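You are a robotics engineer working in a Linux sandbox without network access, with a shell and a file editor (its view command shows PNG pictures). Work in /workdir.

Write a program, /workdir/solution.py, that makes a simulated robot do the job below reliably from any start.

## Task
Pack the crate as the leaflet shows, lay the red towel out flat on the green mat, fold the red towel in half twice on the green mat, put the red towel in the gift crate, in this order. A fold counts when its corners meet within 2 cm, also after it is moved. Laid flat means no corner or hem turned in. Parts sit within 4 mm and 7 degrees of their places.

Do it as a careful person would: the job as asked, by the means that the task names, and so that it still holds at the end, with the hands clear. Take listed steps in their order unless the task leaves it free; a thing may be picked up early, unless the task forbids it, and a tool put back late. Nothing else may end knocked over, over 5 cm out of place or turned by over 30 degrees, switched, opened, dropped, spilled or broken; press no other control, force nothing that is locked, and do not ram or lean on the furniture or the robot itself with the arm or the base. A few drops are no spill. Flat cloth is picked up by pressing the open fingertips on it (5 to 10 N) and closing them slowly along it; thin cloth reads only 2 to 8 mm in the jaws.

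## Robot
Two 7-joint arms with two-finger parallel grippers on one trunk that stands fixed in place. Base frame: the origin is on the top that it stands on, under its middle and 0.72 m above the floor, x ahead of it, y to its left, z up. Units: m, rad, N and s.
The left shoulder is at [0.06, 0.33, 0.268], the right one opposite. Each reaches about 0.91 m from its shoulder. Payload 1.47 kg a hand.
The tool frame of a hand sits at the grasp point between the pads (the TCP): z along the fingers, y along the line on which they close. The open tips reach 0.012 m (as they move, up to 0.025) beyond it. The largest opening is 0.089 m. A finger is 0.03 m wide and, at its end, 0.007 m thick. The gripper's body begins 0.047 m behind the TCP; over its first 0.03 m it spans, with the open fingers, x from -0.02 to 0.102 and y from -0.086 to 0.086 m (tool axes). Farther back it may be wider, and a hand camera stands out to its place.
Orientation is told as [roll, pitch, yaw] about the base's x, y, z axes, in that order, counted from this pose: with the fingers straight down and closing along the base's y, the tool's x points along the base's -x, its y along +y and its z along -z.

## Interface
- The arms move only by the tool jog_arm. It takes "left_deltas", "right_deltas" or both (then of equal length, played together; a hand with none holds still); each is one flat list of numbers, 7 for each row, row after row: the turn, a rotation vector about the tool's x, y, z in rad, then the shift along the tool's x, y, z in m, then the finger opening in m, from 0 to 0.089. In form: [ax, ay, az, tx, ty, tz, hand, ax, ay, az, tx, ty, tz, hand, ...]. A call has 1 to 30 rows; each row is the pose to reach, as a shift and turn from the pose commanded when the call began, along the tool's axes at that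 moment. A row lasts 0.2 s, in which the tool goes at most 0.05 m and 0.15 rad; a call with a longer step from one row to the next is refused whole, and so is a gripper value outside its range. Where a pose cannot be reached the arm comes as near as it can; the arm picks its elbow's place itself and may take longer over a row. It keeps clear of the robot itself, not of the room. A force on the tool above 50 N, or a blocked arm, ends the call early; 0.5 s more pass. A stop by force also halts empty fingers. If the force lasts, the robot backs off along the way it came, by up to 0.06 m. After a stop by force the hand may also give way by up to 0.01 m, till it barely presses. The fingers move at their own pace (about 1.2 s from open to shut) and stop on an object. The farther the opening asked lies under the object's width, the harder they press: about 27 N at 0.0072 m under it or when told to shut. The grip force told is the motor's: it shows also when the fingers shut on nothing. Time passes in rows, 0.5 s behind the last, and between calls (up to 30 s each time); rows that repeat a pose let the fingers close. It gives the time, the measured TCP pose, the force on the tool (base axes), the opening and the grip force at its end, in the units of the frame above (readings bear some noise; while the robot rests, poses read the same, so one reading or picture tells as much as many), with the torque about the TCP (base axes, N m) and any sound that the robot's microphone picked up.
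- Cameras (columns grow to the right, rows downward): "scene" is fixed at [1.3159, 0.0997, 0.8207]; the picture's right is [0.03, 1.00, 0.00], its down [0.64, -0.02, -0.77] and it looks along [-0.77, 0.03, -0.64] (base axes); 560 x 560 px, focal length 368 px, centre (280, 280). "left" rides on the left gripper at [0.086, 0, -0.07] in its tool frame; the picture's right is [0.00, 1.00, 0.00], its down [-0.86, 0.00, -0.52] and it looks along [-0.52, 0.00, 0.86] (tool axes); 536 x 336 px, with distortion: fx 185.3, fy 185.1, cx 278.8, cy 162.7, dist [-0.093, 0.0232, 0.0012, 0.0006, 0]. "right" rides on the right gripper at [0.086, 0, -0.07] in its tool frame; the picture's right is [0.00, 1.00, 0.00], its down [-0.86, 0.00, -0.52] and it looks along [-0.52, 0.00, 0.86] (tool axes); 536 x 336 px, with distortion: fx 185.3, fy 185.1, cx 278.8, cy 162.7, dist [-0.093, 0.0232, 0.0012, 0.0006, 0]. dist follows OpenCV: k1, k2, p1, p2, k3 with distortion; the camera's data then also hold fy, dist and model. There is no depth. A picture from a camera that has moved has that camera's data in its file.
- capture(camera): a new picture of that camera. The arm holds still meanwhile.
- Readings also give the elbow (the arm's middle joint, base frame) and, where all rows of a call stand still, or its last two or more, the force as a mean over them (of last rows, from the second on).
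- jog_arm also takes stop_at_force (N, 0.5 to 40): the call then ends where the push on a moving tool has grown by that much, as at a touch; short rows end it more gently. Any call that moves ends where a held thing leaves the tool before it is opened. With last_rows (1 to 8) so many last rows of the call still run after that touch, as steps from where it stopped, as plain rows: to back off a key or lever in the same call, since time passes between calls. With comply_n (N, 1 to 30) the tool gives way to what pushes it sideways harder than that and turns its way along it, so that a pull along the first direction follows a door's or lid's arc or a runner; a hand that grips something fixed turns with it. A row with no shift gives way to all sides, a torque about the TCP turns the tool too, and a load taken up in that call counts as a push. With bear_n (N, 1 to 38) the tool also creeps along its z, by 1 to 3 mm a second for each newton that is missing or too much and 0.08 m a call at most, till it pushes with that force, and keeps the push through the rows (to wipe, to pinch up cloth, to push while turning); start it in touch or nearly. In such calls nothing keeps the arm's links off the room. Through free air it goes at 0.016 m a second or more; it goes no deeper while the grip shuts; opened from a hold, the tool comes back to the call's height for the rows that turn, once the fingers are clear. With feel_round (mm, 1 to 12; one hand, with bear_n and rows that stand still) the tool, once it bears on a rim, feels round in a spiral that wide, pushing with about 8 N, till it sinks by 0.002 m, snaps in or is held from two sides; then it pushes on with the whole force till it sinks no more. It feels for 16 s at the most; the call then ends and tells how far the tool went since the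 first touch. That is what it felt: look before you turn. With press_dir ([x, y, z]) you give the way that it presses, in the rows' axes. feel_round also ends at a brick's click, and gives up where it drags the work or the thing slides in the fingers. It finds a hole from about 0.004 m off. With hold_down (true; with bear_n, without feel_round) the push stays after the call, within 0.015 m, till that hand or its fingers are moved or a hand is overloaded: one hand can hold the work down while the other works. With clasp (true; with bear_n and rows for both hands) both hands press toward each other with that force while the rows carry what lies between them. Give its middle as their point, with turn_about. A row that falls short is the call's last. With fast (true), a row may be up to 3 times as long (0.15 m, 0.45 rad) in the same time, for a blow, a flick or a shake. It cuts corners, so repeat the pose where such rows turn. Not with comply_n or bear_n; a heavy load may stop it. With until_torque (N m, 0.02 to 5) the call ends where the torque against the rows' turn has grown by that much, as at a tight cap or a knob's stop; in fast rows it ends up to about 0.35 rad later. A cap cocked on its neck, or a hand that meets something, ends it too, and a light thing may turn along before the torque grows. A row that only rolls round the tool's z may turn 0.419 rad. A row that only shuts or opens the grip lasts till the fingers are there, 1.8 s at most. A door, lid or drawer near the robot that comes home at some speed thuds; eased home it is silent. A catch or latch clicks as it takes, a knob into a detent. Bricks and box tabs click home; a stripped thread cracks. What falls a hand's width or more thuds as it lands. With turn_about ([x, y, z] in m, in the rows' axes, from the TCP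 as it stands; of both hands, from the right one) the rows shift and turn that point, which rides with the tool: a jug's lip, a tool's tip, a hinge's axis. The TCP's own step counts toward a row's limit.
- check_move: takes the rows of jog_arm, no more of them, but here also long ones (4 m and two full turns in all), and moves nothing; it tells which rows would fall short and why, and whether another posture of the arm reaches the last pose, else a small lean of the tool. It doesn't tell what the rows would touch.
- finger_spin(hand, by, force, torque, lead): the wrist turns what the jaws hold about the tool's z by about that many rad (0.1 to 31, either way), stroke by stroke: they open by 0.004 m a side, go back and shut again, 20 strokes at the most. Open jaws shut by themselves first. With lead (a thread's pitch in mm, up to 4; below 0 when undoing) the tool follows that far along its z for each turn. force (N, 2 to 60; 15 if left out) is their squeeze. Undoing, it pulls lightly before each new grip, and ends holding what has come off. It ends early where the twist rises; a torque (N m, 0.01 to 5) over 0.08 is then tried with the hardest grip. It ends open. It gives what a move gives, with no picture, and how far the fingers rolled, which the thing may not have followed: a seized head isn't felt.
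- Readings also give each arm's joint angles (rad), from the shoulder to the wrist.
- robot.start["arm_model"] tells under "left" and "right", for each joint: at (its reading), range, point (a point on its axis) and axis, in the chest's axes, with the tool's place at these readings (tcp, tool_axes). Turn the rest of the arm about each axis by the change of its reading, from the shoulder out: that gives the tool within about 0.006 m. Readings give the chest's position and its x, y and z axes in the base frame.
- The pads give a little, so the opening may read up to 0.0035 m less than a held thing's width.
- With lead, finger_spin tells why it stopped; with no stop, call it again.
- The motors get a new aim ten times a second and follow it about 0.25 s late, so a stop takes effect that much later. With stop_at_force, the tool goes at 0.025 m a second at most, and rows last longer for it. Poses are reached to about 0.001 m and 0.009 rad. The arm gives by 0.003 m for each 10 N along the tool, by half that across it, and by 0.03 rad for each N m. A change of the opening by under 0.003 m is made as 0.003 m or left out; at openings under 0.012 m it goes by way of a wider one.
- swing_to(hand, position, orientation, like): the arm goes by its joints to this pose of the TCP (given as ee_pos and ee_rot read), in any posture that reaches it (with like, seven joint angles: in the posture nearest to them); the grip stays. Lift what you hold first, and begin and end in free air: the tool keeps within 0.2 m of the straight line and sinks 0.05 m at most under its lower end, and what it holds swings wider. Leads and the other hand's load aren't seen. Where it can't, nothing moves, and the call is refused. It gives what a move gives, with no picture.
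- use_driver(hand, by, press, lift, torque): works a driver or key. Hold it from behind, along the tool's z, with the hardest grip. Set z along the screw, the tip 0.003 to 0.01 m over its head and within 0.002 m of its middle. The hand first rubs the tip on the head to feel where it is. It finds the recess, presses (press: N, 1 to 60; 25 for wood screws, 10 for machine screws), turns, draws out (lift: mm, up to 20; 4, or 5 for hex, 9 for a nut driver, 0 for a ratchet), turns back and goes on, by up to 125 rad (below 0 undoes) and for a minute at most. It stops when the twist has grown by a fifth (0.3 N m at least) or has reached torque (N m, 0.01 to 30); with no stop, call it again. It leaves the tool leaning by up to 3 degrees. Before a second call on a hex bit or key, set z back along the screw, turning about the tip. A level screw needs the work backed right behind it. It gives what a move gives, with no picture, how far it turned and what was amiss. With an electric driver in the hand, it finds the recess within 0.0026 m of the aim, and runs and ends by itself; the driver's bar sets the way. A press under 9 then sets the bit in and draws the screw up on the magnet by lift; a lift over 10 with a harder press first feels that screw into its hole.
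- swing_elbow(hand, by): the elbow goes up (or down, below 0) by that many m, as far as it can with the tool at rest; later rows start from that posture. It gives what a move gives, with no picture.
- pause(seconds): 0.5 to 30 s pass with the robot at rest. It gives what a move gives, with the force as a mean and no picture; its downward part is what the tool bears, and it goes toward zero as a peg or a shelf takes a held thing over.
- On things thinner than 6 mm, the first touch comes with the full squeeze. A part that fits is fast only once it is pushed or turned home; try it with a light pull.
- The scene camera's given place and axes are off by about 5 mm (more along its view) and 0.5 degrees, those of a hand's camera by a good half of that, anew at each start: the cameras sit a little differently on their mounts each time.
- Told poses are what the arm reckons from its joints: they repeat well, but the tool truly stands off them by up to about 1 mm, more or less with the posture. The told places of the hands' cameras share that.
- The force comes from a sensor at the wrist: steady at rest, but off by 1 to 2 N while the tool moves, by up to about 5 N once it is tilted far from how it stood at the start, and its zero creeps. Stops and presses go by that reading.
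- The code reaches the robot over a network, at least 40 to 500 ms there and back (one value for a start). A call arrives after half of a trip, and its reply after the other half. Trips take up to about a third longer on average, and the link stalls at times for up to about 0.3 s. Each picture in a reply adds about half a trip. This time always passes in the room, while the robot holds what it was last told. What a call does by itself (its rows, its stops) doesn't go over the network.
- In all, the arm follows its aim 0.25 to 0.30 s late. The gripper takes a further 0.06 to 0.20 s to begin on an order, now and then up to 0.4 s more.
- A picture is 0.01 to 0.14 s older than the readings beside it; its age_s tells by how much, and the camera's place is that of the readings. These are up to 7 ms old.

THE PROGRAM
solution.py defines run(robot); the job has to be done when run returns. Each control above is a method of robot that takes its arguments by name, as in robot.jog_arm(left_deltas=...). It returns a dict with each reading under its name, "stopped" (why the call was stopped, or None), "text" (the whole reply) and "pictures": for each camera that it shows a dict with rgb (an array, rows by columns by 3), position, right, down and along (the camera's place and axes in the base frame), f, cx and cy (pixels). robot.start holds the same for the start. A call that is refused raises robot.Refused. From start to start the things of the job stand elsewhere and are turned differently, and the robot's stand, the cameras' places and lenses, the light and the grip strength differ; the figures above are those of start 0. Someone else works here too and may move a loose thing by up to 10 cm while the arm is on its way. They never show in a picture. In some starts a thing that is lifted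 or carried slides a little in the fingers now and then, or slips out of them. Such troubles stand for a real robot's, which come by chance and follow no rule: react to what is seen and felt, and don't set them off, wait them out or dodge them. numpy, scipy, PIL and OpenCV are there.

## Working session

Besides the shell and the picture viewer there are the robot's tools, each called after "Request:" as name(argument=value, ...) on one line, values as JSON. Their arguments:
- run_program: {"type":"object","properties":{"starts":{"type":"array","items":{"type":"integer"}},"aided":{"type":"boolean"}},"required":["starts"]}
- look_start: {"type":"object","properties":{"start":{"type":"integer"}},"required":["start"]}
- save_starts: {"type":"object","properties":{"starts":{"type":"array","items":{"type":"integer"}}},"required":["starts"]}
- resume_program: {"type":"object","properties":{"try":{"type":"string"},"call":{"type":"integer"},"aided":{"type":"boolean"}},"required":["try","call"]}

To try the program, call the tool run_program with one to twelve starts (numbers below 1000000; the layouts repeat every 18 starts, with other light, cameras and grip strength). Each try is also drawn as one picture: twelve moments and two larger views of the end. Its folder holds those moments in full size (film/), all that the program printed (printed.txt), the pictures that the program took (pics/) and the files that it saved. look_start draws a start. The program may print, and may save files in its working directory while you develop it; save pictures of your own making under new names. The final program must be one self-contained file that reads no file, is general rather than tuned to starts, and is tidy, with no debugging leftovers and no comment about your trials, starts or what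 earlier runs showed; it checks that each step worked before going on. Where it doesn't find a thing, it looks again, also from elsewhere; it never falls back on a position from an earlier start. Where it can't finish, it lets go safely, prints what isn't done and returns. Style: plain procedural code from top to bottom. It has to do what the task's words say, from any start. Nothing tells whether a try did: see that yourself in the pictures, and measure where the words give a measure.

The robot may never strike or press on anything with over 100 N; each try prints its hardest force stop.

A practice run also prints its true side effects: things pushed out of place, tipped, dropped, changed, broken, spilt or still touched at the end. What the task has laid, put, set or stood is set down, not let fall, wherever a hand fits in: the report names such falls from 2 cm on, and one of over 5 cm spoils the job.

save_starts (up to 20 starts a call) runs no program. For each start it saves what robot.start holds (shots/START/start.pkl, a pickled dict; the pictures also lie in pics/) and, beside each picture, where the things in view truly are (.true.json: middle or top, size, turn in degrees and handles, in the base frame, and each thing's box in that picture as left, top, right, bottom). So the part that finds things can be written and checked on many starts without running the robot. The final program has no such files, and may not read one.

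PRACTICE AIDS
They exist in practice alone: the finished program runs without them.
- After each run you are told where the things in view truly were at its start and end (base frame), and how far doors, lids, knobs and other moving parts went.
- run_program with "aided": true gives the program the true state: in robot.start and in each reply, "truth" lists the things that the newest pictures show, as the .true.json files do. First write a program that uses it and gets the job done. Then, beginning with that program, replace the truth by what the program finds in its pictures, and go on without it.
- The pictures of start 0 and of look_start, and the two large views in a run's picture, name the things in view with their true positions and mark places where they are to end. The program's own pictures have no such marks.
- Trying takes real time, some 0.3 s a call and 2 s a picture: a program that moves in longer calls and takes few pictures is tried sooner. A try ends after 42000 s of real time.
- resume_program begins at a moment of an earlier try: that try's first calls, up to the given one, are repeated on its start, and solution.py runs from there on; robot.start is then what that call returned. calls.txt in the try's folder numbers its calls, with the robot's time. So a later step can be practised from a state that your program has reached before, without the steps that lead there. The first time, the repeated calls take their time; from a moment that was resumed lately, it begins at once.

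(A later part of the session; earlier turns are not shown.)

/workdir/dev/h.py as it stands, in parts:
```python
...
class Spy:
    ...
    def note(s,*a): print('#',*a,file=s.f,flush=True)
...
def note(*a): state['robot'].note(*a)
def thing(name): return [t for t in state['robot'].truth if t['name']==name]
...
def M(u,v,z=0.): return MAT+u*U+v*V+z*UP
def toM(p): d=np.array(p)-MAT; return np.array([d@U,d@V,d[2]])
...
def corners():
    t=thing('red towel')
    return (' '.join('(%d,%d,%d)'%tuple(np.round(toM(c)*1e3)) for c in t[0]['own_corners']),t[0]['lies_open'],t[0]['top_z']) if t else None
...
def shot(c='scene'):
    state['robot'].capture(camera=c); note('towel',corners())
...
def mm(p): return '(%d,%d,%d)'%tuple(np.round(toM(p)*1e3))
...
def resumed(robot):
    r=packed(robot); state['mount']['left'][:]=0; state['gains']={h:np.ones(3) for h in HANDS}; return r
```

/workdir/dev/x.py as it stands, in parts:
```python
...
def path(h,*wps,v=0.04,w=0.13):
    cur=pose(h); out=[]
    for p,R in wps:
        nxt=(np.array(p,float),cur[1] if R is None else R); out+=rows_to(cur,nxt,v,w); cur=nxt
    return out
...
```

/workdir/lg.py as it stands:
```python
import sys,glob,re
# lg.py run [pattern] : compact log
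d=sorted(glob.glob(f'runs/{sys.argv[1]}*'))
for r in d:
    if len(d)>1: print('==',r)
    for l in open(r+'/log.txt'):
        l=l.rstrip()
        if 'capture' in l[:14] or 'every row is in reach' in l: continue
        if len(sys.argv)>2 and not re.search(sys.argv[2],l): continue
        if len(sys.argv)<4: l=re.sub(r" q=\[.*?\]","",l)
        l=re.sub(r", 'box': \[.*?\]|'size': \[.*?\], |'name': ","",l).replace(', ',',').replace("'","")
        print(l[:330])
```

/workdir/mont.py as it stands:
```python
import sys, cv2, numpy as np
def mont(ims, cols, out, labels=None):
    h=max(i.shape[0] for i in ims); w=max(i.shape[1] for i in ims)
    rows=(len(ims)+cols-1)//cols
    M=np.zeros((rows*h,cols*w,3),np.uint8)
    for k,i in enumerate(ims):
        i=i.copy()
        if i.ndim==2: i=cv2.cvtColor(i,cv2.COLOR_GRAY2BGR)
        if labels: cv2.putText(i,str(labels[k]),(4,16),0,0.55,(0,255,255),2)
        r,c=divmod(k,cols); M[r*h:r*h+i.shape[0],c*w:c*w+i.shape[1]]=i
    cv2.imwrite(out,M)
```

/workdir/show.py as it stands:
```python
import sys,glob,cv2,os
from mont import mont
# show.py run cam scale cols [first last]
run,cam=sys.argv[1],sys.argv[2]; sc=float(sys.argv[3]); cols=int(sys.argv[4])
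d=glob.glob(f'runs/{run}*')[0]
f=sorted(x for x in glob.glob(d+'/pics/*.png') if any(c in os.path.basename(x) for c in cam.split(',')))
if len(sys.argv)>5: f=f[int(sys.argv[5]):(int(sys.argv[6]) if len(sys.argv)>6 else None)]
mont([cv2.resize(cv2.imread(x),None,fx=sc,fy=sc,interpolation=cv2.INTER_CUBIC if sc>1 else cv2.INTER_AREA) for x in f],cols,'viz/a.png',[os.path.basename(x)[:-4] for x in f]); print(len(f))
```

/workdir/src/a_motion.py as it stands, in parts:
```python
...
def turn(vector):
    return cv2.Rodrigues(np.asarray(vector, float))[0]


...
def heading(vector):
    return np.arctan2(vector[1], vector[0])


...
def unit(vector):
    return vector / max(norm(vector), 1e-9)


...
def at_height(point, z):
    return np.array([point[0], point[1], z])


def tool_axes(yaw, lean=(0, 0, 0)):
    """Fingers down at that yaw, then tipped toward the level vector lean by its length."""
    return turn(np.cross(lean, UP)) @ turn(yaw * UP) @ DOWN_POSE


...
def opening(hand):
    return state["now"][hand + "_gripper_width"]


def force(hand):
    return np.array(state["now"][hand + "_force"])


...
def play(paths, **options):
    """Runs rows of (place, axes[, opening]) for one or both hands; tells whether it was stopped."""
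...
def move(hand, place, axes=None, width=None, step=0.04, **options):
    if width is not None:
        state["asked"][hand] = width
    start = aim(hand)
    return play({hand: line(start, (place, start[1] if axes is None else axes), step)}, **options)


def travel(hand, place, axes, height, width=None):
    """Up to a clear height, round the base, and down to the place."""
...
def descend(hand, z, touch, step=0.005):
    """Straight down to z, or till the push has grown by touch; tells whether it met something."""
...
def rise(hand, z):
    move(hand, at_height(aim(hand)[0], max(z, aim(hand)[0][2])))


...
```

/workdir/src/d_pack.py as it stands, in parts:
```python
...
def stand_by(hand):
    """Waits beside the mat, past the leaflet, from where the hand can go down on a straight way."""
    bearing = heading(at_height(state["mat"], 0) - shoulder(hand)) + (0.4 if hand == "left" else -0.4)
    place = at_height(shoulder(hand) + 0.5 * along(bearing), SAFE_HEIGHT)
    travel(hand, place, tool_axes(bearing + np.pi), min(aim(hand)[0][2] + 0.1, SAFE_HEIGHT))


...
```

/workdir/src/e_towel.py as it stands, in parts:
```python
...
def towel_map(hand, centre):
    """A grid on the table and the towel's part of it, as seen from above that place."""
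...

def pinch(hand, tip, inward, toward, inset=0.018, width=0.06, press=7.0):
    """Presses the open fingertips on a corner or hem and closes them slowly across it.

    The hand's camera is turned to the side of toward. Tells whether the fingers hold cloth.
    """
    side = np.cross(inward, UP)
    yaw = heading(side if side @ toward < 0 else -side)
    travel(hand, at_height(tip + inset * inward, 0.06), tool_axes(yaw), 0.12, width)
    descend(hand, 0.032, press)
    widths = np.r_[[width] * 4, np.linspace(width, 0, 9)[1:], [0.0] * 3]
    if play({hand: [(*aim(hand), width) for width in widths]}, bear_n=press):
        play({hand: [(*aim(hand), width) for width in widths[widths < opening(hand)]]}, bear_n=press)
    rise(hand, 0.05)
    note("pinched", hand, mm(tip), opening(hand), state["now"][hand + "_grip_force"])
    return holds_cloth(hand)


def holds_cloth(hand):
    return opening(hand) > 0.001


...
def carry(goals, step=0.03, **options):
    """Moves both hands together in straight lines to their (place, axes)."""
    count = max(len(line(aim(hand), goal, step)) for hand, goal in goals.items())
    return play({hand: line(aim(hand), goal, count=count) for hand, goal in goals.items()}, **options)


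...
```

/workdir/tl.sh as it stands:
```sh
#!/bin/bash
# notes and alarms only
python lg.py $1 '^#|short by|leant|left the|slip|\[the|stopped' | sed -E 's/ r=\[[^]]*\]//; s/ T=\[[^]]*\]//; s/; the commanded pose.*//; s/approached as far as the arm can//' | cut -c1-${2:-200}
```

View /workdir/viz/a.png

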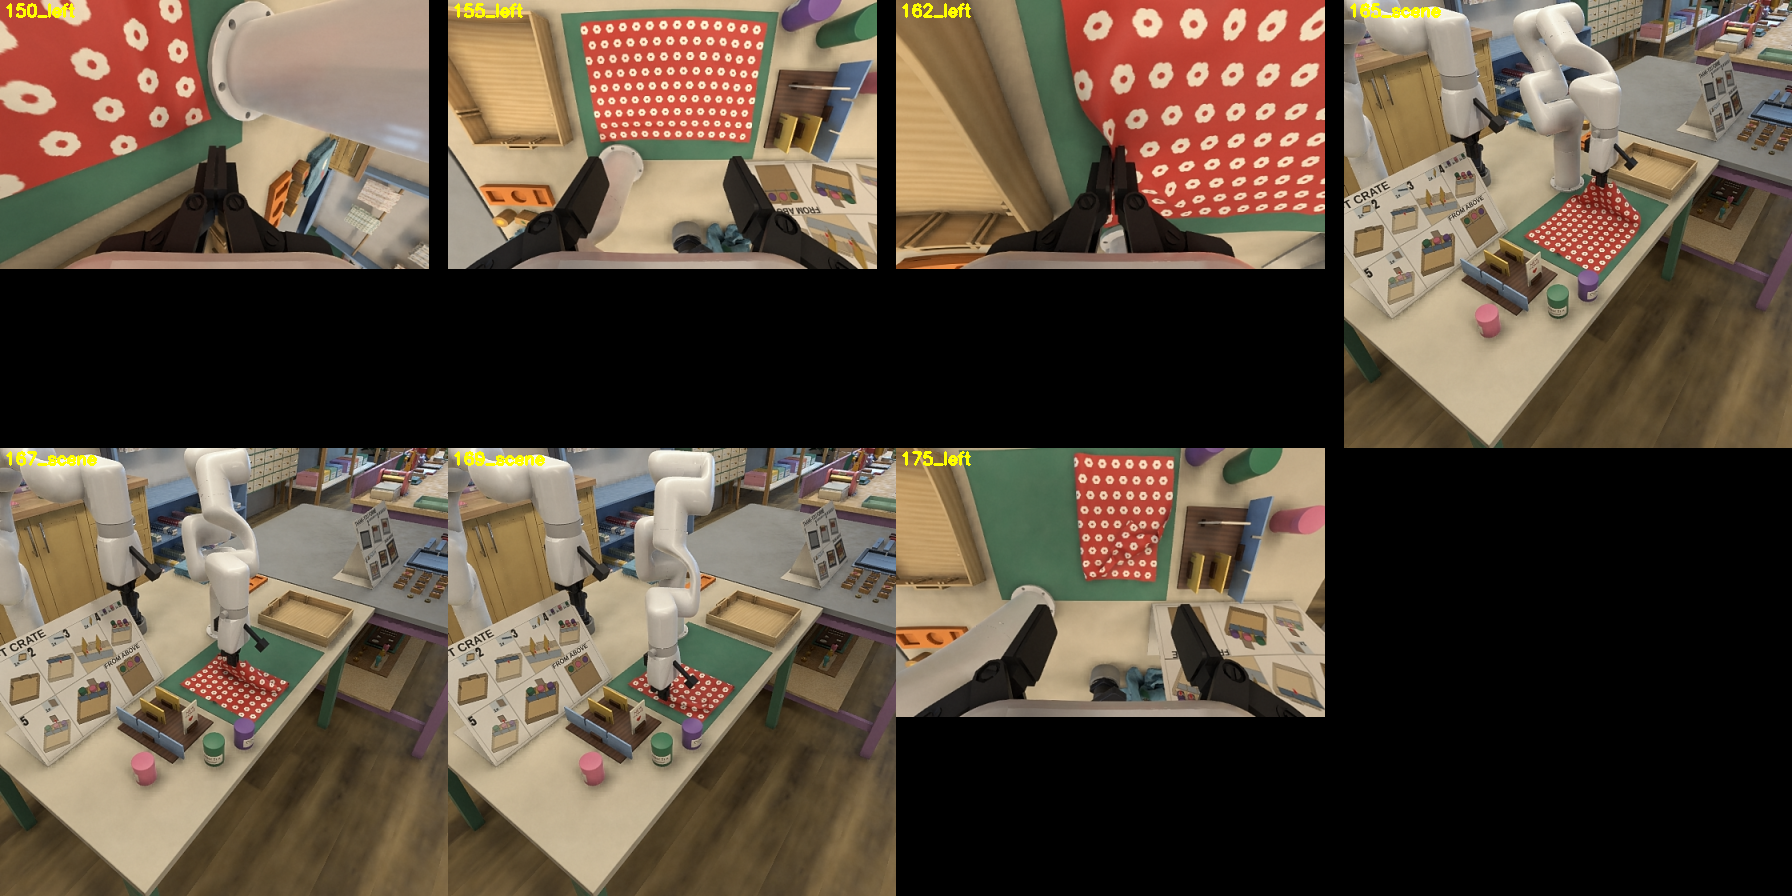

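```bash
cd /workdir && python lg.py 037 . | grep -B1 '# flat' | cut -c1-60; grep -n capture runs/037_start4/calls.txt | tail -8; python - <<'E'
s=open('src/e_towel.py').read()
a=s.index('def pinch('); b=s.index('def holds_cloth')
s=s[:a]+'''def pinch(hand, tip, inward, toward, depth=0.046, press=7.0):
    """Presses the open fingertips on a corner or hem and slowly closes the outer one on the inner.

    The hand's camera is turned to the side of toward. Tells whether the fingers hold cloth.
    """
    side, hold, wide = np.cross(inward, UP), tip + depth * inward, depth + 0.014
    axes = tool_axes(heading(side if side @ toward < 0 else -side))
    travel(hand, at_height(hold - wide / 2 * inward, 0.06), axes, 0.12, wide)
    descend(hand, 0.032, press)
    widths = np.r_[[wide] * 4, np.linspace(wide, 0, 9)[1:], [0.0] * 3]
    for _ in range(2):
        z = aim(hand)[0][2]
        if not play({hand: [(at_height(hold - width / 2 * inward, z), axes, width) for width in widths]},
                    bear_n=press):
            break
        widths = widths[widths < opening(hand)]
    rise(hand, 0.045)
    note("pinched", hand, mm(tip), opening(hand), state["now"][hand + "_grip_force"])
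    return holds_cloth(hand)


'''+s[b:]
open('src/e_towel.py','w').write(s)
E
cat > solution.py <<'E'
import sys; sys.path.insert(0,'/workdir')
from dev.h import *
def tilt(axes,lean): return turn(np.cross(lean,UP))@axes
@guarded
def run(robot):
    r=resumed(robot)
    A,B=M(-0.207,-0.121),M(-0.208,0.153); ia,ib=unit(U+V),unit(U-V)
    pinch('left',B,ib,V); shot('left'); pinch('right',A,ia,V); shot('right')
    (pr,ar),(pl,al)=aim('right'),aim('left')
    def go(u,z,lr,ll,step=0.03):
        carry({'right':(M(u,toM(pr)[1],z),tilt(ar,lr)),'left':(M(u,toM(pl)[1],z),tilt(al,ll))},step); note('F',force('left'),force('right'))
    go(-0.1,0.25,0.5*U,0*U); go(-0.21,0.41,0.5*U,0*U); r.pause(seconds=1.5); shot()
    go(-0.2,0.375,0.5*U,0*U,0.01); shot()
    go(0.0,0.18,0.9*U,0*U,0.02); shot(); shot('left'); shot('right')
    go(-0.1,0.12,0.4*U,0*U,0.02); shot(); shot('left'); shot('right')
    t=thing('red towel')[0]['own_corners']; u=np.mean([toM(t[k])[0] for k in (0,3)])+0.0325
    go(u,0.036,0*U,0*U,0.015); shot(); shot('left'); shot('right')
    play({h:[(aim(h)[0]-0.015*i,aim(h)[1],0.03)] for h,i in (('right',ia),('left',ib))}); shot('left')
    carry({h:(aim(h)[0]-0.05*i,aim(h)[1]) for h,i in (('right',ia),('left',ib))},0.01); shot('right')
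    carry({h:(aim(h)[0]+0.08*UP,aim(h)[1]) for h in HANDS}); stand_by('right')
    cells,cloth=towel_map('left',M(-0.1,0.02)); note('end',corners())
E
```

```text
10 swing t=262.9 (1) l n=0 p=[0.2689,0.3467,0.2739] r=[-0.00
# flat ((187,153,1) (-208,153,1) (-206,-121,8) (173,-114,19)
109:109 240.8 s capture
116:116 253.6 s capture
120:120 263.2 s capture
126:126 278.1 s capture
128:128 282.0 s capture
130:130 284.6 s capture
132:132 287.0 s capture
138:138 296.4 s capture
```

Request:
resume_program(try="037_start4", call=120, aided=true)

```text
start 4: the program ran to its end; ended at 319 s after 38 calls; force stops 0; side effects: none; picture: runs/038_start4/film.png
truly, at the start (base frame, m): long divider middle [0.544, 0.056, 0.031], turned -135.0 degrees; short divider middle [0.47, 0.067, 0.031], turned -135.0 degrees; short divider middle [0.428, 0.11, 0.031], turned -135.0 degrees; greeting board middle [0.527, 0.166, 0.049], turned 135.0 degrees; tea tin middle [0.633, 0.214, 0.035], turned 68.0 degrees; candle tin middle [0.66, 0.045, 0.031], turned -8.0 degrees; cocoa tin middle [0.594, 0.297, 0.033], turned 142.0 degrees; red towel middle [0.341, 0.31, 0.024], its own corners [[0.371, 0.285, 0.006], [0.25, 0.334, 0.004], [0.396, 0.256, 0.041], [0.481, 0.24, 0.004]], 23% lying open; green mat top [0.29, 0.368, 0.003], turned 135.0 degrees; gift crate top [0.064, 0.686, 0.005], turned 135.0 degrees; gift crate leaflet middle [0.378, -0.112, 0.133], turned 135.0 degrees
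truly, at the end (base frame, m): long divider middle [0.544, 0.056, 0.031], turned -135.0 degrees; short divider middle [0.47, 0.067, 0.031], turned -135.0 degrees; short divider middle [0.428, 0.11, 0.031], turned -135.0 degrees; greeting board middle [0.527, 0.166, 0.049], turned 135.0 degrees; tea tin middle [0.633, 0.214, 0.035], turned 68.0 degrees; candle tin middle [0.66, 0.045, 0.031], turned -8.0 degrees; cocoa tin middle [0.596, 0.294, 0.033], turned 142.0 degrees; red towel middle [0.364, 0.258, 0.006], its own corners [[0.523, 0.287, 0.008], [0.498, 0.305, 0.006], [0.344, 0.113, 0.03], [0.336, 0.096, 0.005]], 51% lying open; green mat top [0.29, 0.368, 0.003], turned 135.0 degrees; gift crate top [0.064, 0.686, 0.005], turned 135.0 degrees; gift crate leaflet middle [0.378, -0.112, 0.133], turned 135.0 degrees
```

```bash
cd /workdir && ./tl.sh 038; python show.py 038 left,right,scene 0.7 4 1
```

```text
# pinched left (-208,153,0) 0.0023 27.8
# towel ((187,153,1) (-178,120,13) (-206,-121,8) (173,-114,19),0.97,0.031)
# pinched right (-207,-121,0) 0.0023 8.3
# towel ((187,153,1) (-178,120,13) (-164,-99,27) (173,-114,19),0.95,0.032)
# F [ 0.2  0.  -0.1] [ 0.3  0.  -0.2]
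# F [ 0.4  0.5 -0.4] [ 0.2  0.1 -0.2]
# towel ((-217,152,35) (-211,122,383) (-194,-99,402) (-177,-108,43),0.17,0.405)
# F [0.3 0.2 0. ] [ 0.3  0.2 -0.2]
# towel ((-196,155,3) (-200,122,349) (-184,-99,368) (-164,-110,8),0.17,0.371)
# F [0.4 0.  0.2] [0.2 0.3 0.1]
# towel ((-189,155,5) (-1,122,155) (16,-100,179) (-168,-115,1),0.59,0.182)
# towel ((-189,155,5) (-1,122,155) (16,-100,179) (-168,-115,1),0.59,0.182)
# towel ((-189,155,5) (-1,122,154) (16,-100,179) (-168,-115,1),0.59,0.182)
# F [0.3 0.4 0. ] [0.1 0.3 0. ]
# towel ((-189,155,5) (-101,121,95) (-86,-98,112) (-168,-115,1),0.5,0.115)
# towel ((-189,155,5) (-101,121,95) (-85,-99,112) (-168,-115,1),0.5,0.115)
# towel ((-189,155,5) (-101,121,95) (-85,-99,112) (-168,-115,1),0.5,0.115)
# F [0.4 0.6 0.5] [0.2 0.1 0.4]
# towel ((-189,155,5) (-147,122,11) (-136,-99,24) (-168,-115,1),0.5,0.029)
# towel ((-189,155,5) (-147,122,11) (-136,-99,24) (-168,-115,1),0.5,0.029)
# towel ((-189,155,5) (-147,122,11) (-136,-99,24) (-168,-115,1),0.5,0.029)
# towel ((-192,145,5) (-163,139,3) (-156,-116,26) (-174,-122,1),0.49,0.029)
# towel ((-219,110,5) (-188,106,3) (-204,-141,27) (-210,-155,1),0.51,0.03)
# end ((-222,107,5) (-192,103,3) (-218,-142,27) (-225,-160,2),0.51,0.03)
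16
```

View /workdir/viz/a.png

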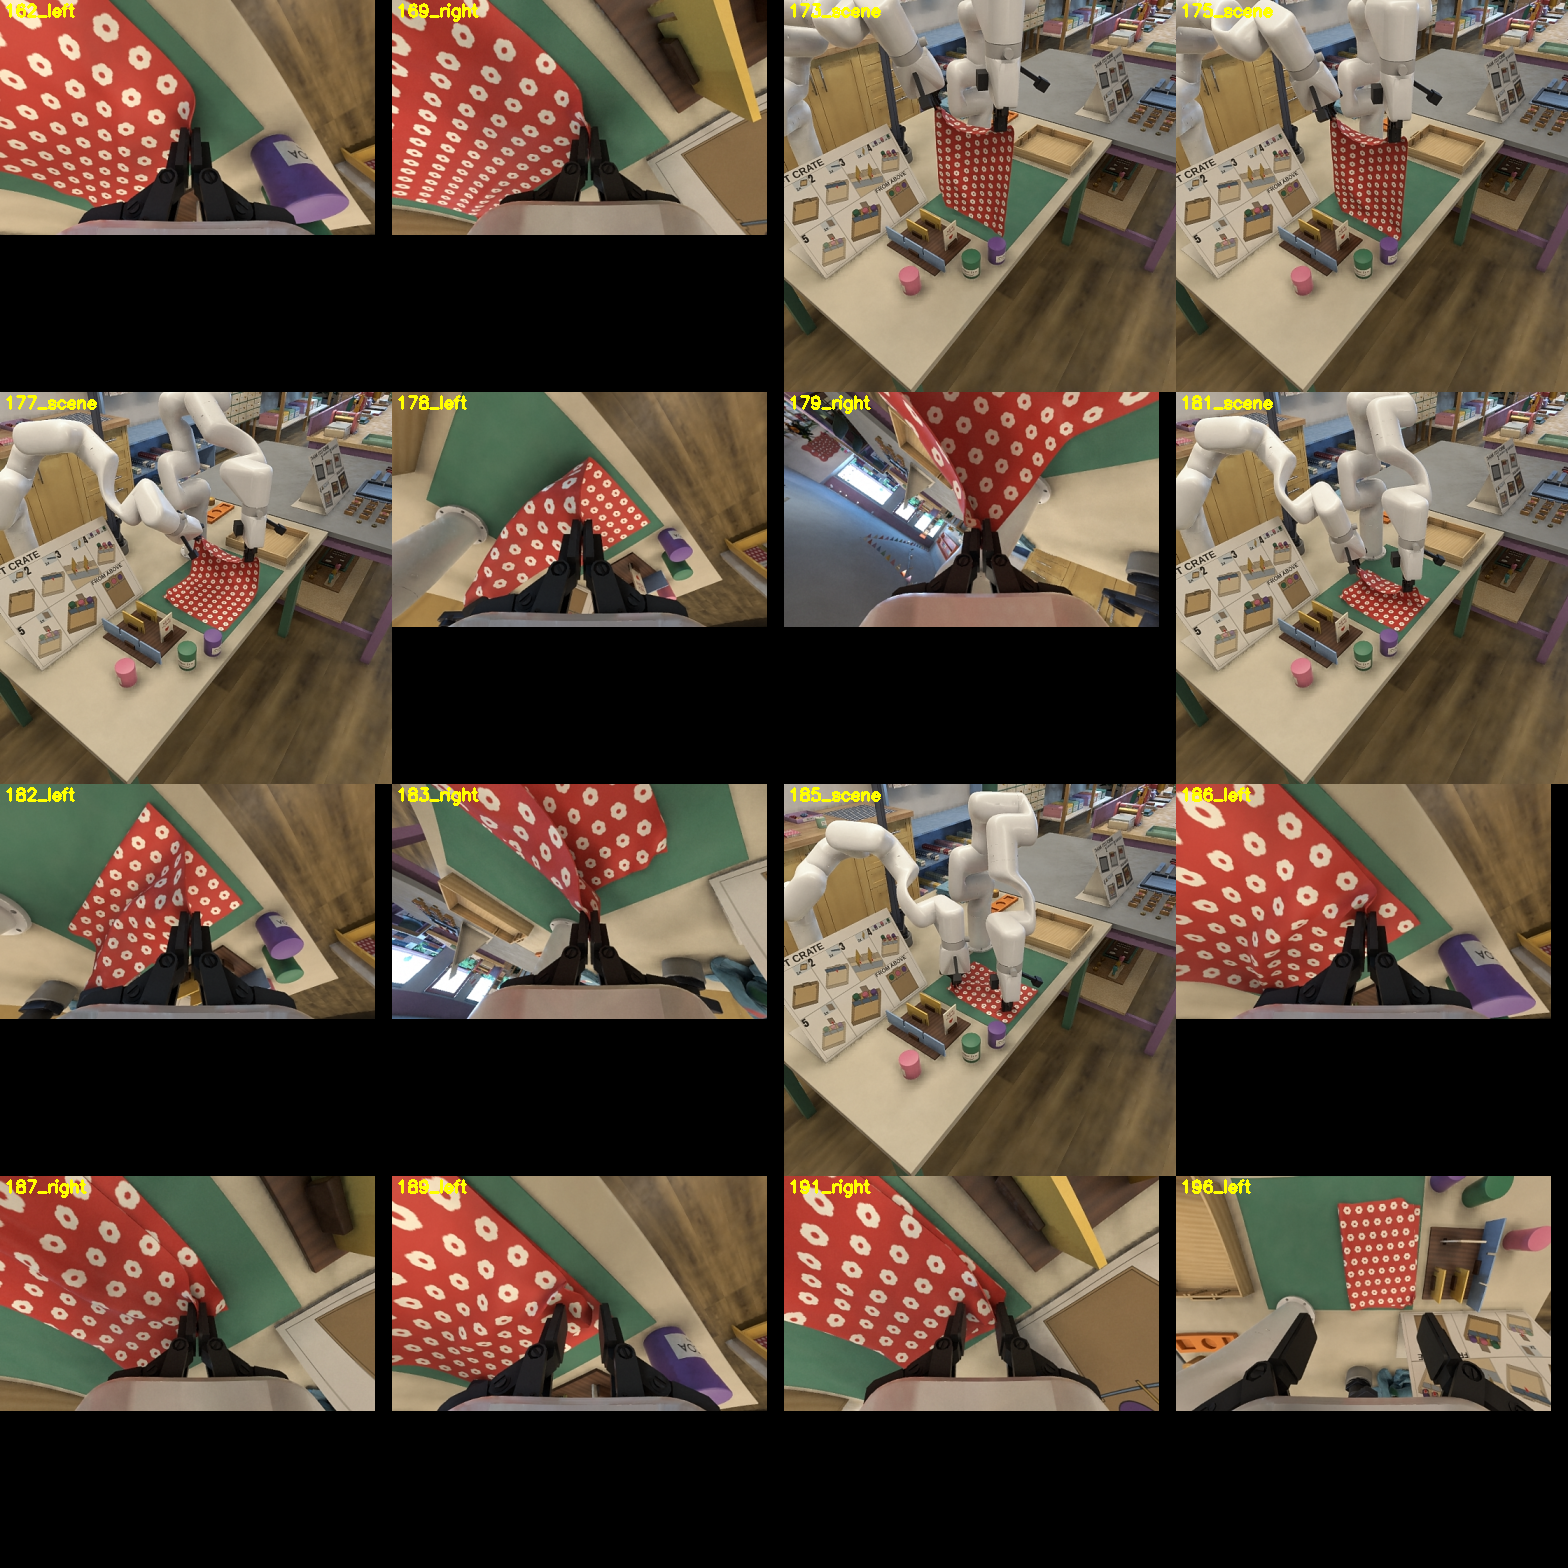

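```bash
cd /workdir && python - <<'E'
s=open('src/e_towel.py').read()
a=s.index('def pinch('); b=s.index('def holds_cloth')
s=s[:a]+'''def pinch(hand, hold, inward, toward, span, press=7.0):
    """Presses the open fingertips on the cloth, one at hold and one span farther out, and slowly
    closes the outer on the inner. The camera is turned to the side of toward. Tells whether it holds.
    """
    side = np.cross(inward, UP)
    axes = tool_axes(heading(side if side @ toward < 0 else -side))
    travel(hand, at_height(hold - span / 2 * inward, 0.06), axes, 0.12, span)
    descend(hand, 0.032, press)
    widths = np.r_[[span] * 4, np.linspace(span, 0, 9)[1:], [0.0] * 3]
    for _ in range(2):
        z = aim(hand)[0][2]
        if not play({hand: [(at_height(hold - width / 2 * inward, z), axes, width) for width in widths]},
                    bear_n=press):
            break
        widths = widths[widths < opening(hand)]
    rise(hand, 0.045)
    note("pinched", hand, mm(hold), opening(hand), state["now"][hand + "_grip_force"])
    return holds_cloth(hand)


def unpinch(inwards, span, press=3.0):
    """Presses the held ridges on what lies below and draws them flat with the outer fingers."""
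    widths = np.r_[[0.0] * 5, np.linspace(0, span, 7)[2:], span]
    play({hand: [(aim(hand)[0] - width / 2 * inward, aim(hand)[1], width) for width in widths]
          for hand, inward in inwards.items()}, bear_n=press)
    carry({hand: (aim(hand)[0] - 0.06 * aim(hand)[1][:, 2], aim(hand)[1]) for hand in inwards})


'''+s[b:]
open('src/e_towel.py','w').write(s)
E
cat >> dev/h.py <<'E'
def tilt(axes,lean): return turn(np.cross(lean,UP))@axes
E
cat > solution.py <<'E'
import sys; sys.path.insert(0,'/workdir')
from dev.h import *
@guarded
def run(robot):
    r=resumed(robot)
    A,B=M(-0.207,-0.121),M(-0.208,0.153)
    pinch('left',B+0.06*U-0.025*V,U,V,0.042); shot('left'); pinch('right',A+0.06*U+0.025*V,U,V,0.042); shot('right')
    (pr,ar),(pl,al)=aim('right'),aim('left')
    def go(u,z,lr,ll,step=0.03):
        carry({'right':(M(u,toM(pr)[1],z),tilt(ar,lr)),'left':(M(u,toM(pl)[1],z),tilt(al,ll))},step)
    go(-0.1,0.25,0.5*U,0*U); go(-0.225,0.39,0.5*U,0*U); r.pause(seconds=1.5); shot()
    go(-0.2,0.345,0.5*U,0*U,0.01); note(corners())
    go(0.0,0.16,0.9*U,0*U,0.02); shot('left'); shot('right')
    t=thing('red towel')[0]['own_corners']; u=np.mean([toM(t[k])[0] for k in (0,3)])+0.06
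    go(u+0.04,0.1,0.3*U,0*U,0.02); go(u,0.05,0*U,0*U,0.015); shot('left'); shot('right')
    go(u,0.033,0*U,0*U,0.015)
    unpinch({'left':U,'right':U},0.042); shot('left'); shot('right')
    stand_by('right')
    cells,cloth=towel_map('left',M(-0.1,0.02)); note('end',corners())
E
```

```text
(no output)
```

Request:
resume_program(try="037_start4", call=120, aided=true)

```text
start 4: the program ran to its end; ended at 317 s after 32 calls; force stops 0; side effects: none; picture: runs/039_start4/film.png
truly, at the start (base frame, m): long divider middle [0.544, 0.056, 0.031], turned -135.0 degrees; short divider middle [0.47, 0.067, 0.031], turned -135.0 degrees; short divider middle [0.428, 0.11, 0.031], turned -135.0 degrees; greeting board middle [0.527, 0.166, 0.049], turned 135.0 degrees; tea tin middle [0.633, 0.214, 0.035], turned 68.0 degrees; candle tin middle [0.66, 0.045, 0.031], turned -8.0 degrees; cocoa tin middle [0.594, 0.297, 0.033], turned 142.0 degrees; red towel middle [0.341, 0.31, 0.024], its own corners [[0.371, 0.285, 0.006], [0.25, 0.334, 0.004], [0.396, 0.256, 0.041], [0.481, 0.24, 0.004]], 23% lying open; green mat top [0.29, 0.368, 0.003], turned 135.0 degrees; gift crate top [0.064, 0.686, 0.005], turned 135.0 degrees; gift crate leaflet middle [0.378, -0.112, 0.133], turned 135.0 degrees
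truly, at the end (base frame, m): long divider middle [0.544, 0.056, 0.031], turned -135.0 degrees; short divider middle [0.47, 0.067, 0.031], turned -135.0 degrees; short divider middle [0.428, 0.11, 0.031], turned -135.0 degrees; greeting board middle [0.527, 0.166, 0.049], turned 135.0 degrees; tea tin middle [0.633, 0.214, 0.035], turned 68.0 degrees; candle tin middle [0.66, 0.045, 0.031], turned -8.0 degrees; cocoa tin middle [0.594, 0.297, 0.033], turned 142.0 degrees; red towel middle [0.372, 0.307, 0.007], its own corners [[0.537, 0.308, 0.007], [0.527, 0.349, 0.004], [0.343, 0.153, 0.019], [0.315, 0.149, 0.007]], 51% lying open; green mat top [0.29, 0.368, 0.003], turned 135.0 degrees; gift crate top [0.064, 0.686, 0.005], turned 135.0 degrees; gift crate leaflet middle [0.378, -0.112, 0.133], turned 135.0 degrees
```

```bash
cd /workdir && ./tl.sh 039; python show.py 039 left,right,scene 0.7 4 1
```

```text
# pinched left (-148,128,0) 0.0026 13.6
# towel ((187,153,1) (-161,152,1) (-210,-115,5) (173,-114,19),0.93,0.031)
# pinched right (-147,-96,0) 0.0023 27.6
# towel ((187,153,1) (-161,152,1) (-155,-117,25) (173,-114,20),0.89,0.032)
# towel ((-225,132,14) (-229,154,346) (-224,-114,372) (-170,-120,45),0.1,0.381)
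# ((-218,132,5) (-205,154,302) (-200,-114,328) (-169,-134,1),0.13,0.336)
# towel ((-217,132,4) (-5,152,118) (7,-116,144) (-170,-132,1),0.56,0.153)
# towel ((-217,132,4) (-5,152,118) (7,-116,144) (-170,-132,1),0.57,0.153)
# towel ((-217,132,4) (-139,153,9) (-142,-114,34) (-170,-132,1),0.49,0.043)
# towel ((-217,132,4) (-139,153,9) (-142,-114,34) (-170,-132,1),0.49,0.043)
# towel ((-217,132,4) (-181,154,1) (-190,-115,16) (-173,-137,4),0.51,0.022)
# towel ((-217,132,4) (-181,154,1) (-190,-115,16) (-173,-137,4),0.51,0.022)
# end ((-217,132,4) (-181,154,1) (-190,-115,16) (-173,-137,4),0.51,0.022)
10
```

View /workdir/viz/a.png

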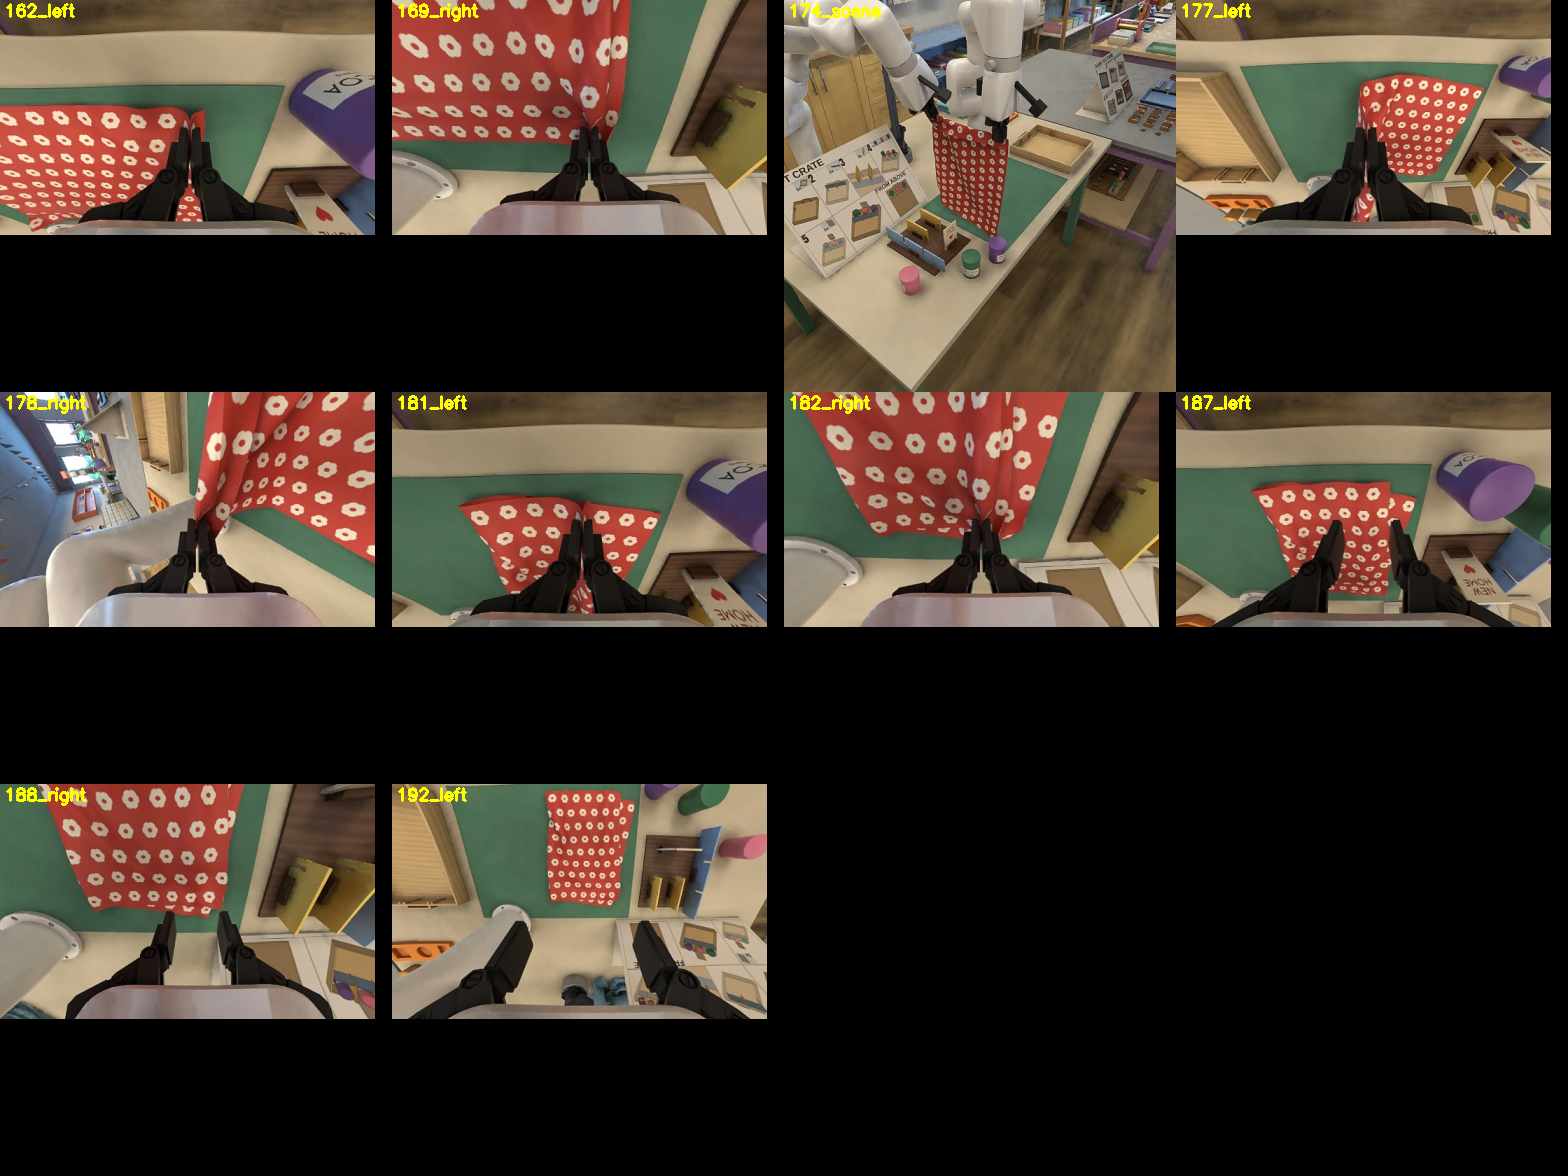

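```bash
cd /workdir && grep -n capture runs/039_start4/calls.txt | tail -10 | tr '\n' ' '; python lg.py 039 'bear' | cut -c1-260
cat > solution.py <<'E'
import sys; sys.path.insert(0,'/workdir')
from dev.h import *
@guarded
def run(robot):
    r=resumed(robot); shot('left')
    t=thing('red towel')[0]['own_corners']; B,A=np.array(t[0]),np.array(t[3]); side=unit(at_height(B-A,0)); inw=np.cross(UP,side)
    axes=tool_axes(heading(-side))
    def go(d,z,step): carry({'left':(at_height(B+(0.053+d)*inw-0.025*side,z),axes),'right':(at_height(A+(0.053+d)*inw+0.025*side,z),tilt(axes,6*d*inw))},step)
    go(0.05,0.1,0.02); go(0,0.055,0.015); go(0,0.035,0.015)
    unpinch({'left':inw,'right':inw},0.042); stand_by('right')
    cells,cloth=towel_map('left',M(-0.1,0.02)); note('fold',corners())
    for name,depth,span in (('inside',0.06,0.042),('edge',0.04,0.052)):
        t=thing('red towel')[0]['own_corners']; B=np.array(t[0])
        pinch('left',B-depth*side+0.025*inw,-side,-U,span); rise('left',0.09); shot('left'); shot()
        move('left',at_height(aim('left')[0],0.035)); unpinch({'left':-side},0.042); shot('left')
E
```

```text
125:125 273.1 s capture 131:131 284.9 s capture 135:135 292.3 s capture 138:138 298.6 s capture 139:139 299.0 s capture 142:142 303.3 s capture 143:143 303.7 s capture 147:147 309.6 s capture 148:148 310.0 s capture 152:152 316.8 s capture 3 jog_a t=271.8 (11) l n=15 p=[0.4895,0.3516,0.0288] r=[0.009,0.007,-2.361] F=[3.1,-3.8,7.3] T=[-0.15,-0.04,0.01] w=0.0026 g=12.8 {bear_n: 7.0}
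9 jog_a t=283.1 (17) r n=15 p=[0.33,0.1957,0.0302] r=[0.004,0.009,-2.363] F=[2.8,-3.5,7.0] T=[-0.08,-0.02,-0.01] w=0.0059 g=5.7 {bear_n: 7.0}
25 jog_a t=308.0 (10) l n=11 p=[0.4896,0.3508,0.0296] r=[0.007,0.001,-2.355] F=[-0.6,1.1,1.8] T=[-0.01,0.06,0.01] w=0.0416 g=0.3 {bear_n: 3.0}
25 jog_a t=308.0 (10) r n=11 p=[0.3324,0.1919,0.0307] r=[0.003,0.009,-2.361] F=[-0.1,0.0,1.2] T=[-0.05,0.03,-0.02] w=0.0422 g=0.2 {bear_n: 3.0}
```

```bash
cd /workdir && python - <<'E'
s=open('src/e_towel.py').read()
s=s.replace("np.linspace(span, 0, 9)[1:], [0.0] * 3]","np.linspace(span, 0, 9)[1:], [0.0] * 7]")
open('src/e_towel.py','w').write(s)
E
```

```text
(no output)
```

Request:
resume_program(try="039_start4", call=139, aided=true)

```text
start 4: the program ran to its end; ended at 354 s after 32 calls; force stops 0; side effects: none; picture: runs/040_start4/film.png
truly, at the start (base frame, m): long divider middle [0.544, 0.056, 0.031], turned -135.0 degrees; short divider middle [0.47, 0.067, 0.031], turned -135.0 degrees; short divider middle [0.428, 0.11, 0.031], turned -135.0 degrees; greeting board middle [0.527, 0.166, 0.049], turned 135.0 degrees; tea tin middle [0.633, 0.214, 0.035], turned 68.0 degrees; candle tin middle [0.66, 0.045, 0.031], turned -8.0 degrees; cocoa tin middle [0.594, 0.297, 0.033], turned 142.0 degrees; red towel middle [0.341, 0.31, 0.024], its own corners [[0.371, 0.285, 0.006], [0.25, 0.334, 0.004], [0.396, 0.256, 0.041], [0.481, 0.24, 0.004]], 23% lying open; green mat top [0.29, 0.368, 0.003], turned 135.0 degrees; gift crate top [0.064, 0.686, 0.005], turned 135.0 degrees; gift crate leaflet middle [0.378, -0.112, 0.133], turned 135.0 degrees
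truly, at the end (base frame, m): long divider middle [0.544, 0.056, 0.031], turned -135.0 degrees; short divider middle [0.47, 0.067, 0.031], turned -135.0 degrees; short divider middle [0.428, 0.11, 0.031], turned -135.0 degrees; greeting board middle [0.527, 0.166, 0.049], turned 135.0 degrees; tea tin middle [0.633, 0.214, 0.035], turned 68.0 degrees; candle tin middle [0.66, 0.045, 0.031], turned -8.0 degrees; cocoa tin middle [0.594, 0.297, 0.033], turned 142.0 degrees; red towel middle [0.375, 0.3, 0.007], its own corners [[0.521, 0.298, 0.004], [0.49, 0.313, 0.011], [0.324, 0.157, 0.022], [0.315, 0.15, 0.007]], 47% lying open; green mat top [0.29, 0.368, 0.003], turned 135.0 degrees; gift crate top [0.064, 0.686, 0.005], turned 135.0 degrees; gift crate leaflet middle [0.378, -0.112, 0.133], turned 135.0 degrees
```

```bash
cd /workdir && ./tl.sh 040; python show.py 040 left,right,scene 0.7 4 1
```

```text
# towel ((-217,132,4) (-5,152,118) (7,-116,144) (-170,-132,1),0.57,0.153)
# fold ((-217,132,5) (-196,131,3) (-173,-127,18) (-172,-138,4),0.5,0.031)
# pinched left (-182,77,5) 0.0023 28.0
# towel ((-217,132,4) (-185,81,42) (-173,-127,19) (-172,-138,3),0.5,0.077)
# towel ((-217,132,4) (-185,81,42) (-173,-127,19) (-172,-138,3),0.5,0.077)
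# towel ((-217,132,4) (-171,112,2) (-173,-127,19) (-172,-138,3),0.5,0.029)
# pinched left (-186,97,4) 0.0036 6.2
# towel ((-208,93,65) (-177,98,64) (-173,-125,18) (-172,-136,4),0.46,0.079)
# towel ((-208,93,65) (-177,98,64) (-173,-125,18) (-172,-136,4),0.46,0.079)
# towel ((-213,114,1) (-180,103,8) (-173,-125,19) (-172,-136,4),0.47,0.026)
8
```

View /workdir/viz/a.png

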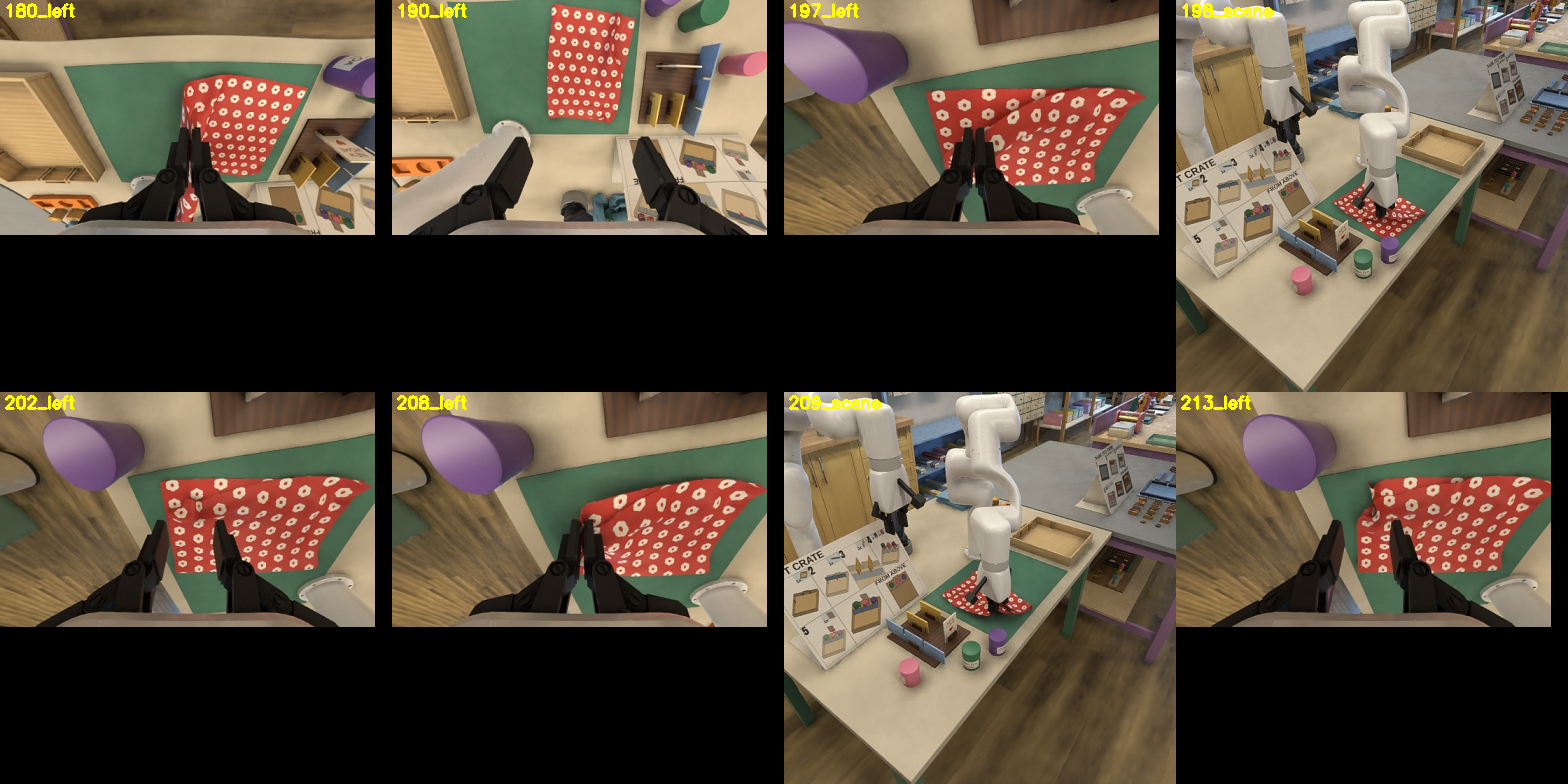

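```bash
cd /workdir && python - <<'E'
s=open('src/e_towel.py').read()
a=s.index('def pinch('); b=s.index('def holds_cloth')
s=s[:a]+'''def pinch(hand, middle, inward, toward, span, follow=0.0, press=7.0):
    """Presses the open fingertips on the cloth to both sides of middle and closes them slowly.

    With follow = 1 the inner finger stays where it is. The camera is turned to the side of toward.
    """
    side = np.cross(inward, UP)
    axes = tool_axes(heading(side if side @ toward < 0 else -side))
    travel(hand, at_height(middle, 0.06), axes, 0.12, span)
    descend(hand, 0.032, press)
    widths = np.r_[[span] * 4, np.linspace(span, 0, 9)[1:], [0.0] * 7]
    for _ in range(2):
        start = at_height(middle, aim(hand)[0][2])
        if not play({hand: [(start + follow * (span - width) / 2 * inward, axes, width) for width in widths]},
                    bear_n=press):
            break
        widths = widths[widths < opening(hand)]
    rise(hand, 0.04)
    note("pinched", hand, mm(middle), opening(hand), state["now"][hand + "_grip_force"])
    return holds_cloth(hand)


'''+s[s.index('def unpinch'):]
open('src/e_towel.py','w').write(s)
E
cat > solution.py <<'E'
import sys; sys.path.insert(0,'/workdir')
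from dev.h import *
@guarded
def run(robot):
    r=resumed(robot)
    pinch('right',M(-0.01,-0.096),U,V,0.042); note(corners()); pinch('left',M(-0.01,0.128),U,V,0.042); shot()
    (pr,ar),(pl,al)=aim('right'),aim('left')
    def go(u,z,lr,ll,step=0.03):
        carry({'right':(M(u,toM(pr)[1],z),tilt(ar,lr)),'left':(M(u,toM(pl)[1],z),tilt(al,ll))},step)
    go(-0.01,0.24,0.6*U,0*U); r.pause(seconds=1.5); shot(); shot('left')
    go(0.02,0.22,0.6*U,0*U); go(-0.03,0.17,0.4*U,0*U,0.015); shot()
    go(-0.19,0.04,-0.3*U,-0.3*U,0.02); shot('left')
    play({h:[(*aim(h),0.025)] for h in HANDS}); carry({h:(aim(h)[0]+0.08*UP,aim(h)[1]) for h in HANDS}); stand_by('right')
    cells,cloth=towel_map('left',M(-0.1,0.02)); note('fold',corners())
E
```

```text
(no output)
```

Request:
resume_program(try="037_start4", call=120, aided=true)

```text
start 4: the program ran to its end; ended at 266 s after 1 calls; force stops 0; side effects: none; picture: runs/041_start4/film.png
truly, at the start (base frame, m): long divider middle [0.544, 0.056, 0.031], turned -135.0 degrees; short divider middle [0.47, 0.067, 0.031], turned -135.0 degrees; short divider middle [0.428, 0.11, 0.031], turned -135.0 degrees; greeting board middle [0.527, 0.166, 0.049], turned 135.0 degrees; tea tin middle [0.633, 0.214, 0.035], turned 68.0 degrees; candle tin middle [0.66, 0.045, 0.031], turned -8.0 degrees; cocoa tin middle [0.594, 0.297, 0.033], turned 142.0 degrees; red towel middle [0.341, 0.31, 0.024], its own corners [[0.371, 0.285, 0.006], [0.25, 0.334, 0.004], [0.396, 0.256, 0.041], [0.481, 0.24, 0.004]], 23% lying open; green mat top [0.29, 0.368, 0.003], turned 135.0 degrees; gift crate top [0.064, 0.686, 0.005], turned 135.0 degrees; gift crate leaflet middle [0.378, -0.112, 0.133], turned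 135.0 degrees
truly, at the end (base frame, m): long divider middle [0.544, 0.056, 0.031], turned -135.0 degrees; short divider middle [0.47, 0.067, 0.031], turned -135.0 degrees; short divider middle [0.428, 0.11, 0.031], turned -135.0 degrees; greeting board middle [0.527, 0.166, 0.049], turned 135.0 degrees; tea tin middle [0.633, 0.214, 0.035], turned 68.0 degrees; candle tin middle [0.66, 0.045, 0.031], turned -8.0 degrees; cocoa tin middle [0.594, 0.297, 0.033], turned 142.0 degrees; red towel middle [0.311, 0.375, 0.004], its own corners [[0.266, 0.609, 0.004], [0.545, 0.329, 0.004], [0.35, 0.137, 0.011], [0.087, 0.41, 0.022]], 98% lying open; green mat top [0.29, 0.368, 0.003], turned 135.0 degrees; gift crate top [0.064, 0.686, 0.005], turned 135.0 degrees; gift crate leaflet middle [0.378, -0.112, 0.133], turned 135.0 degrees
```

```bash
cd /workdir && ./tl.sh 041; python show.py 041 left,right,scene 0.7 4 1
```

```text
1 jog_a t=265.8 (2) r n=12 p=[0.2808,0.2406,0.1702] F=[0.2,0.0,0.1] w=0.0416 g=0.0  [right hand out of reach,: row 8 (row 8: the arm would meet the other arm; short by 0.012 m and 0.0 rad)]
# FAILED Trouble(the right arm could not go where it was sent) [(run,6),(pinch,908),(travel,188)]Traceback (most recent call last):
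  File "/workdir/show.py", line 8, in <module>
    mont([cv2.resize(cv2.imread(x),None,fx=sc,fy=sc,interpolation=cv2.INTER_CUBIC if sc>1 else cv2.INTER_AREA) for x in f],cols,'viz/a.png',[os.path.basename(x)[:-4] for x in f]); print(len(f))
    ~~~~^^^^^^^^^^^^^^^^^^^^^^^^^^^^^^^^^^^^^^^^^^^^^^^^^^^^^^^^^^^^^^^^^^^^^^^^^^^^^^^^^^^^^^^^^^^^^^^^^^^^^^^^^^^^^^^^^^^^^^^^^^^^^^^^^^^^^^^^^^^^^^^^^^^^^^^^^^^^^^^^^^^^^^^^^^
  File "/workdir/mont.py", line 3, in mont
    h=max(i.shape[0] for i in ims); w=max(i.shape[1] for i in ims)
ValueError: max() iterable argument is empty
```

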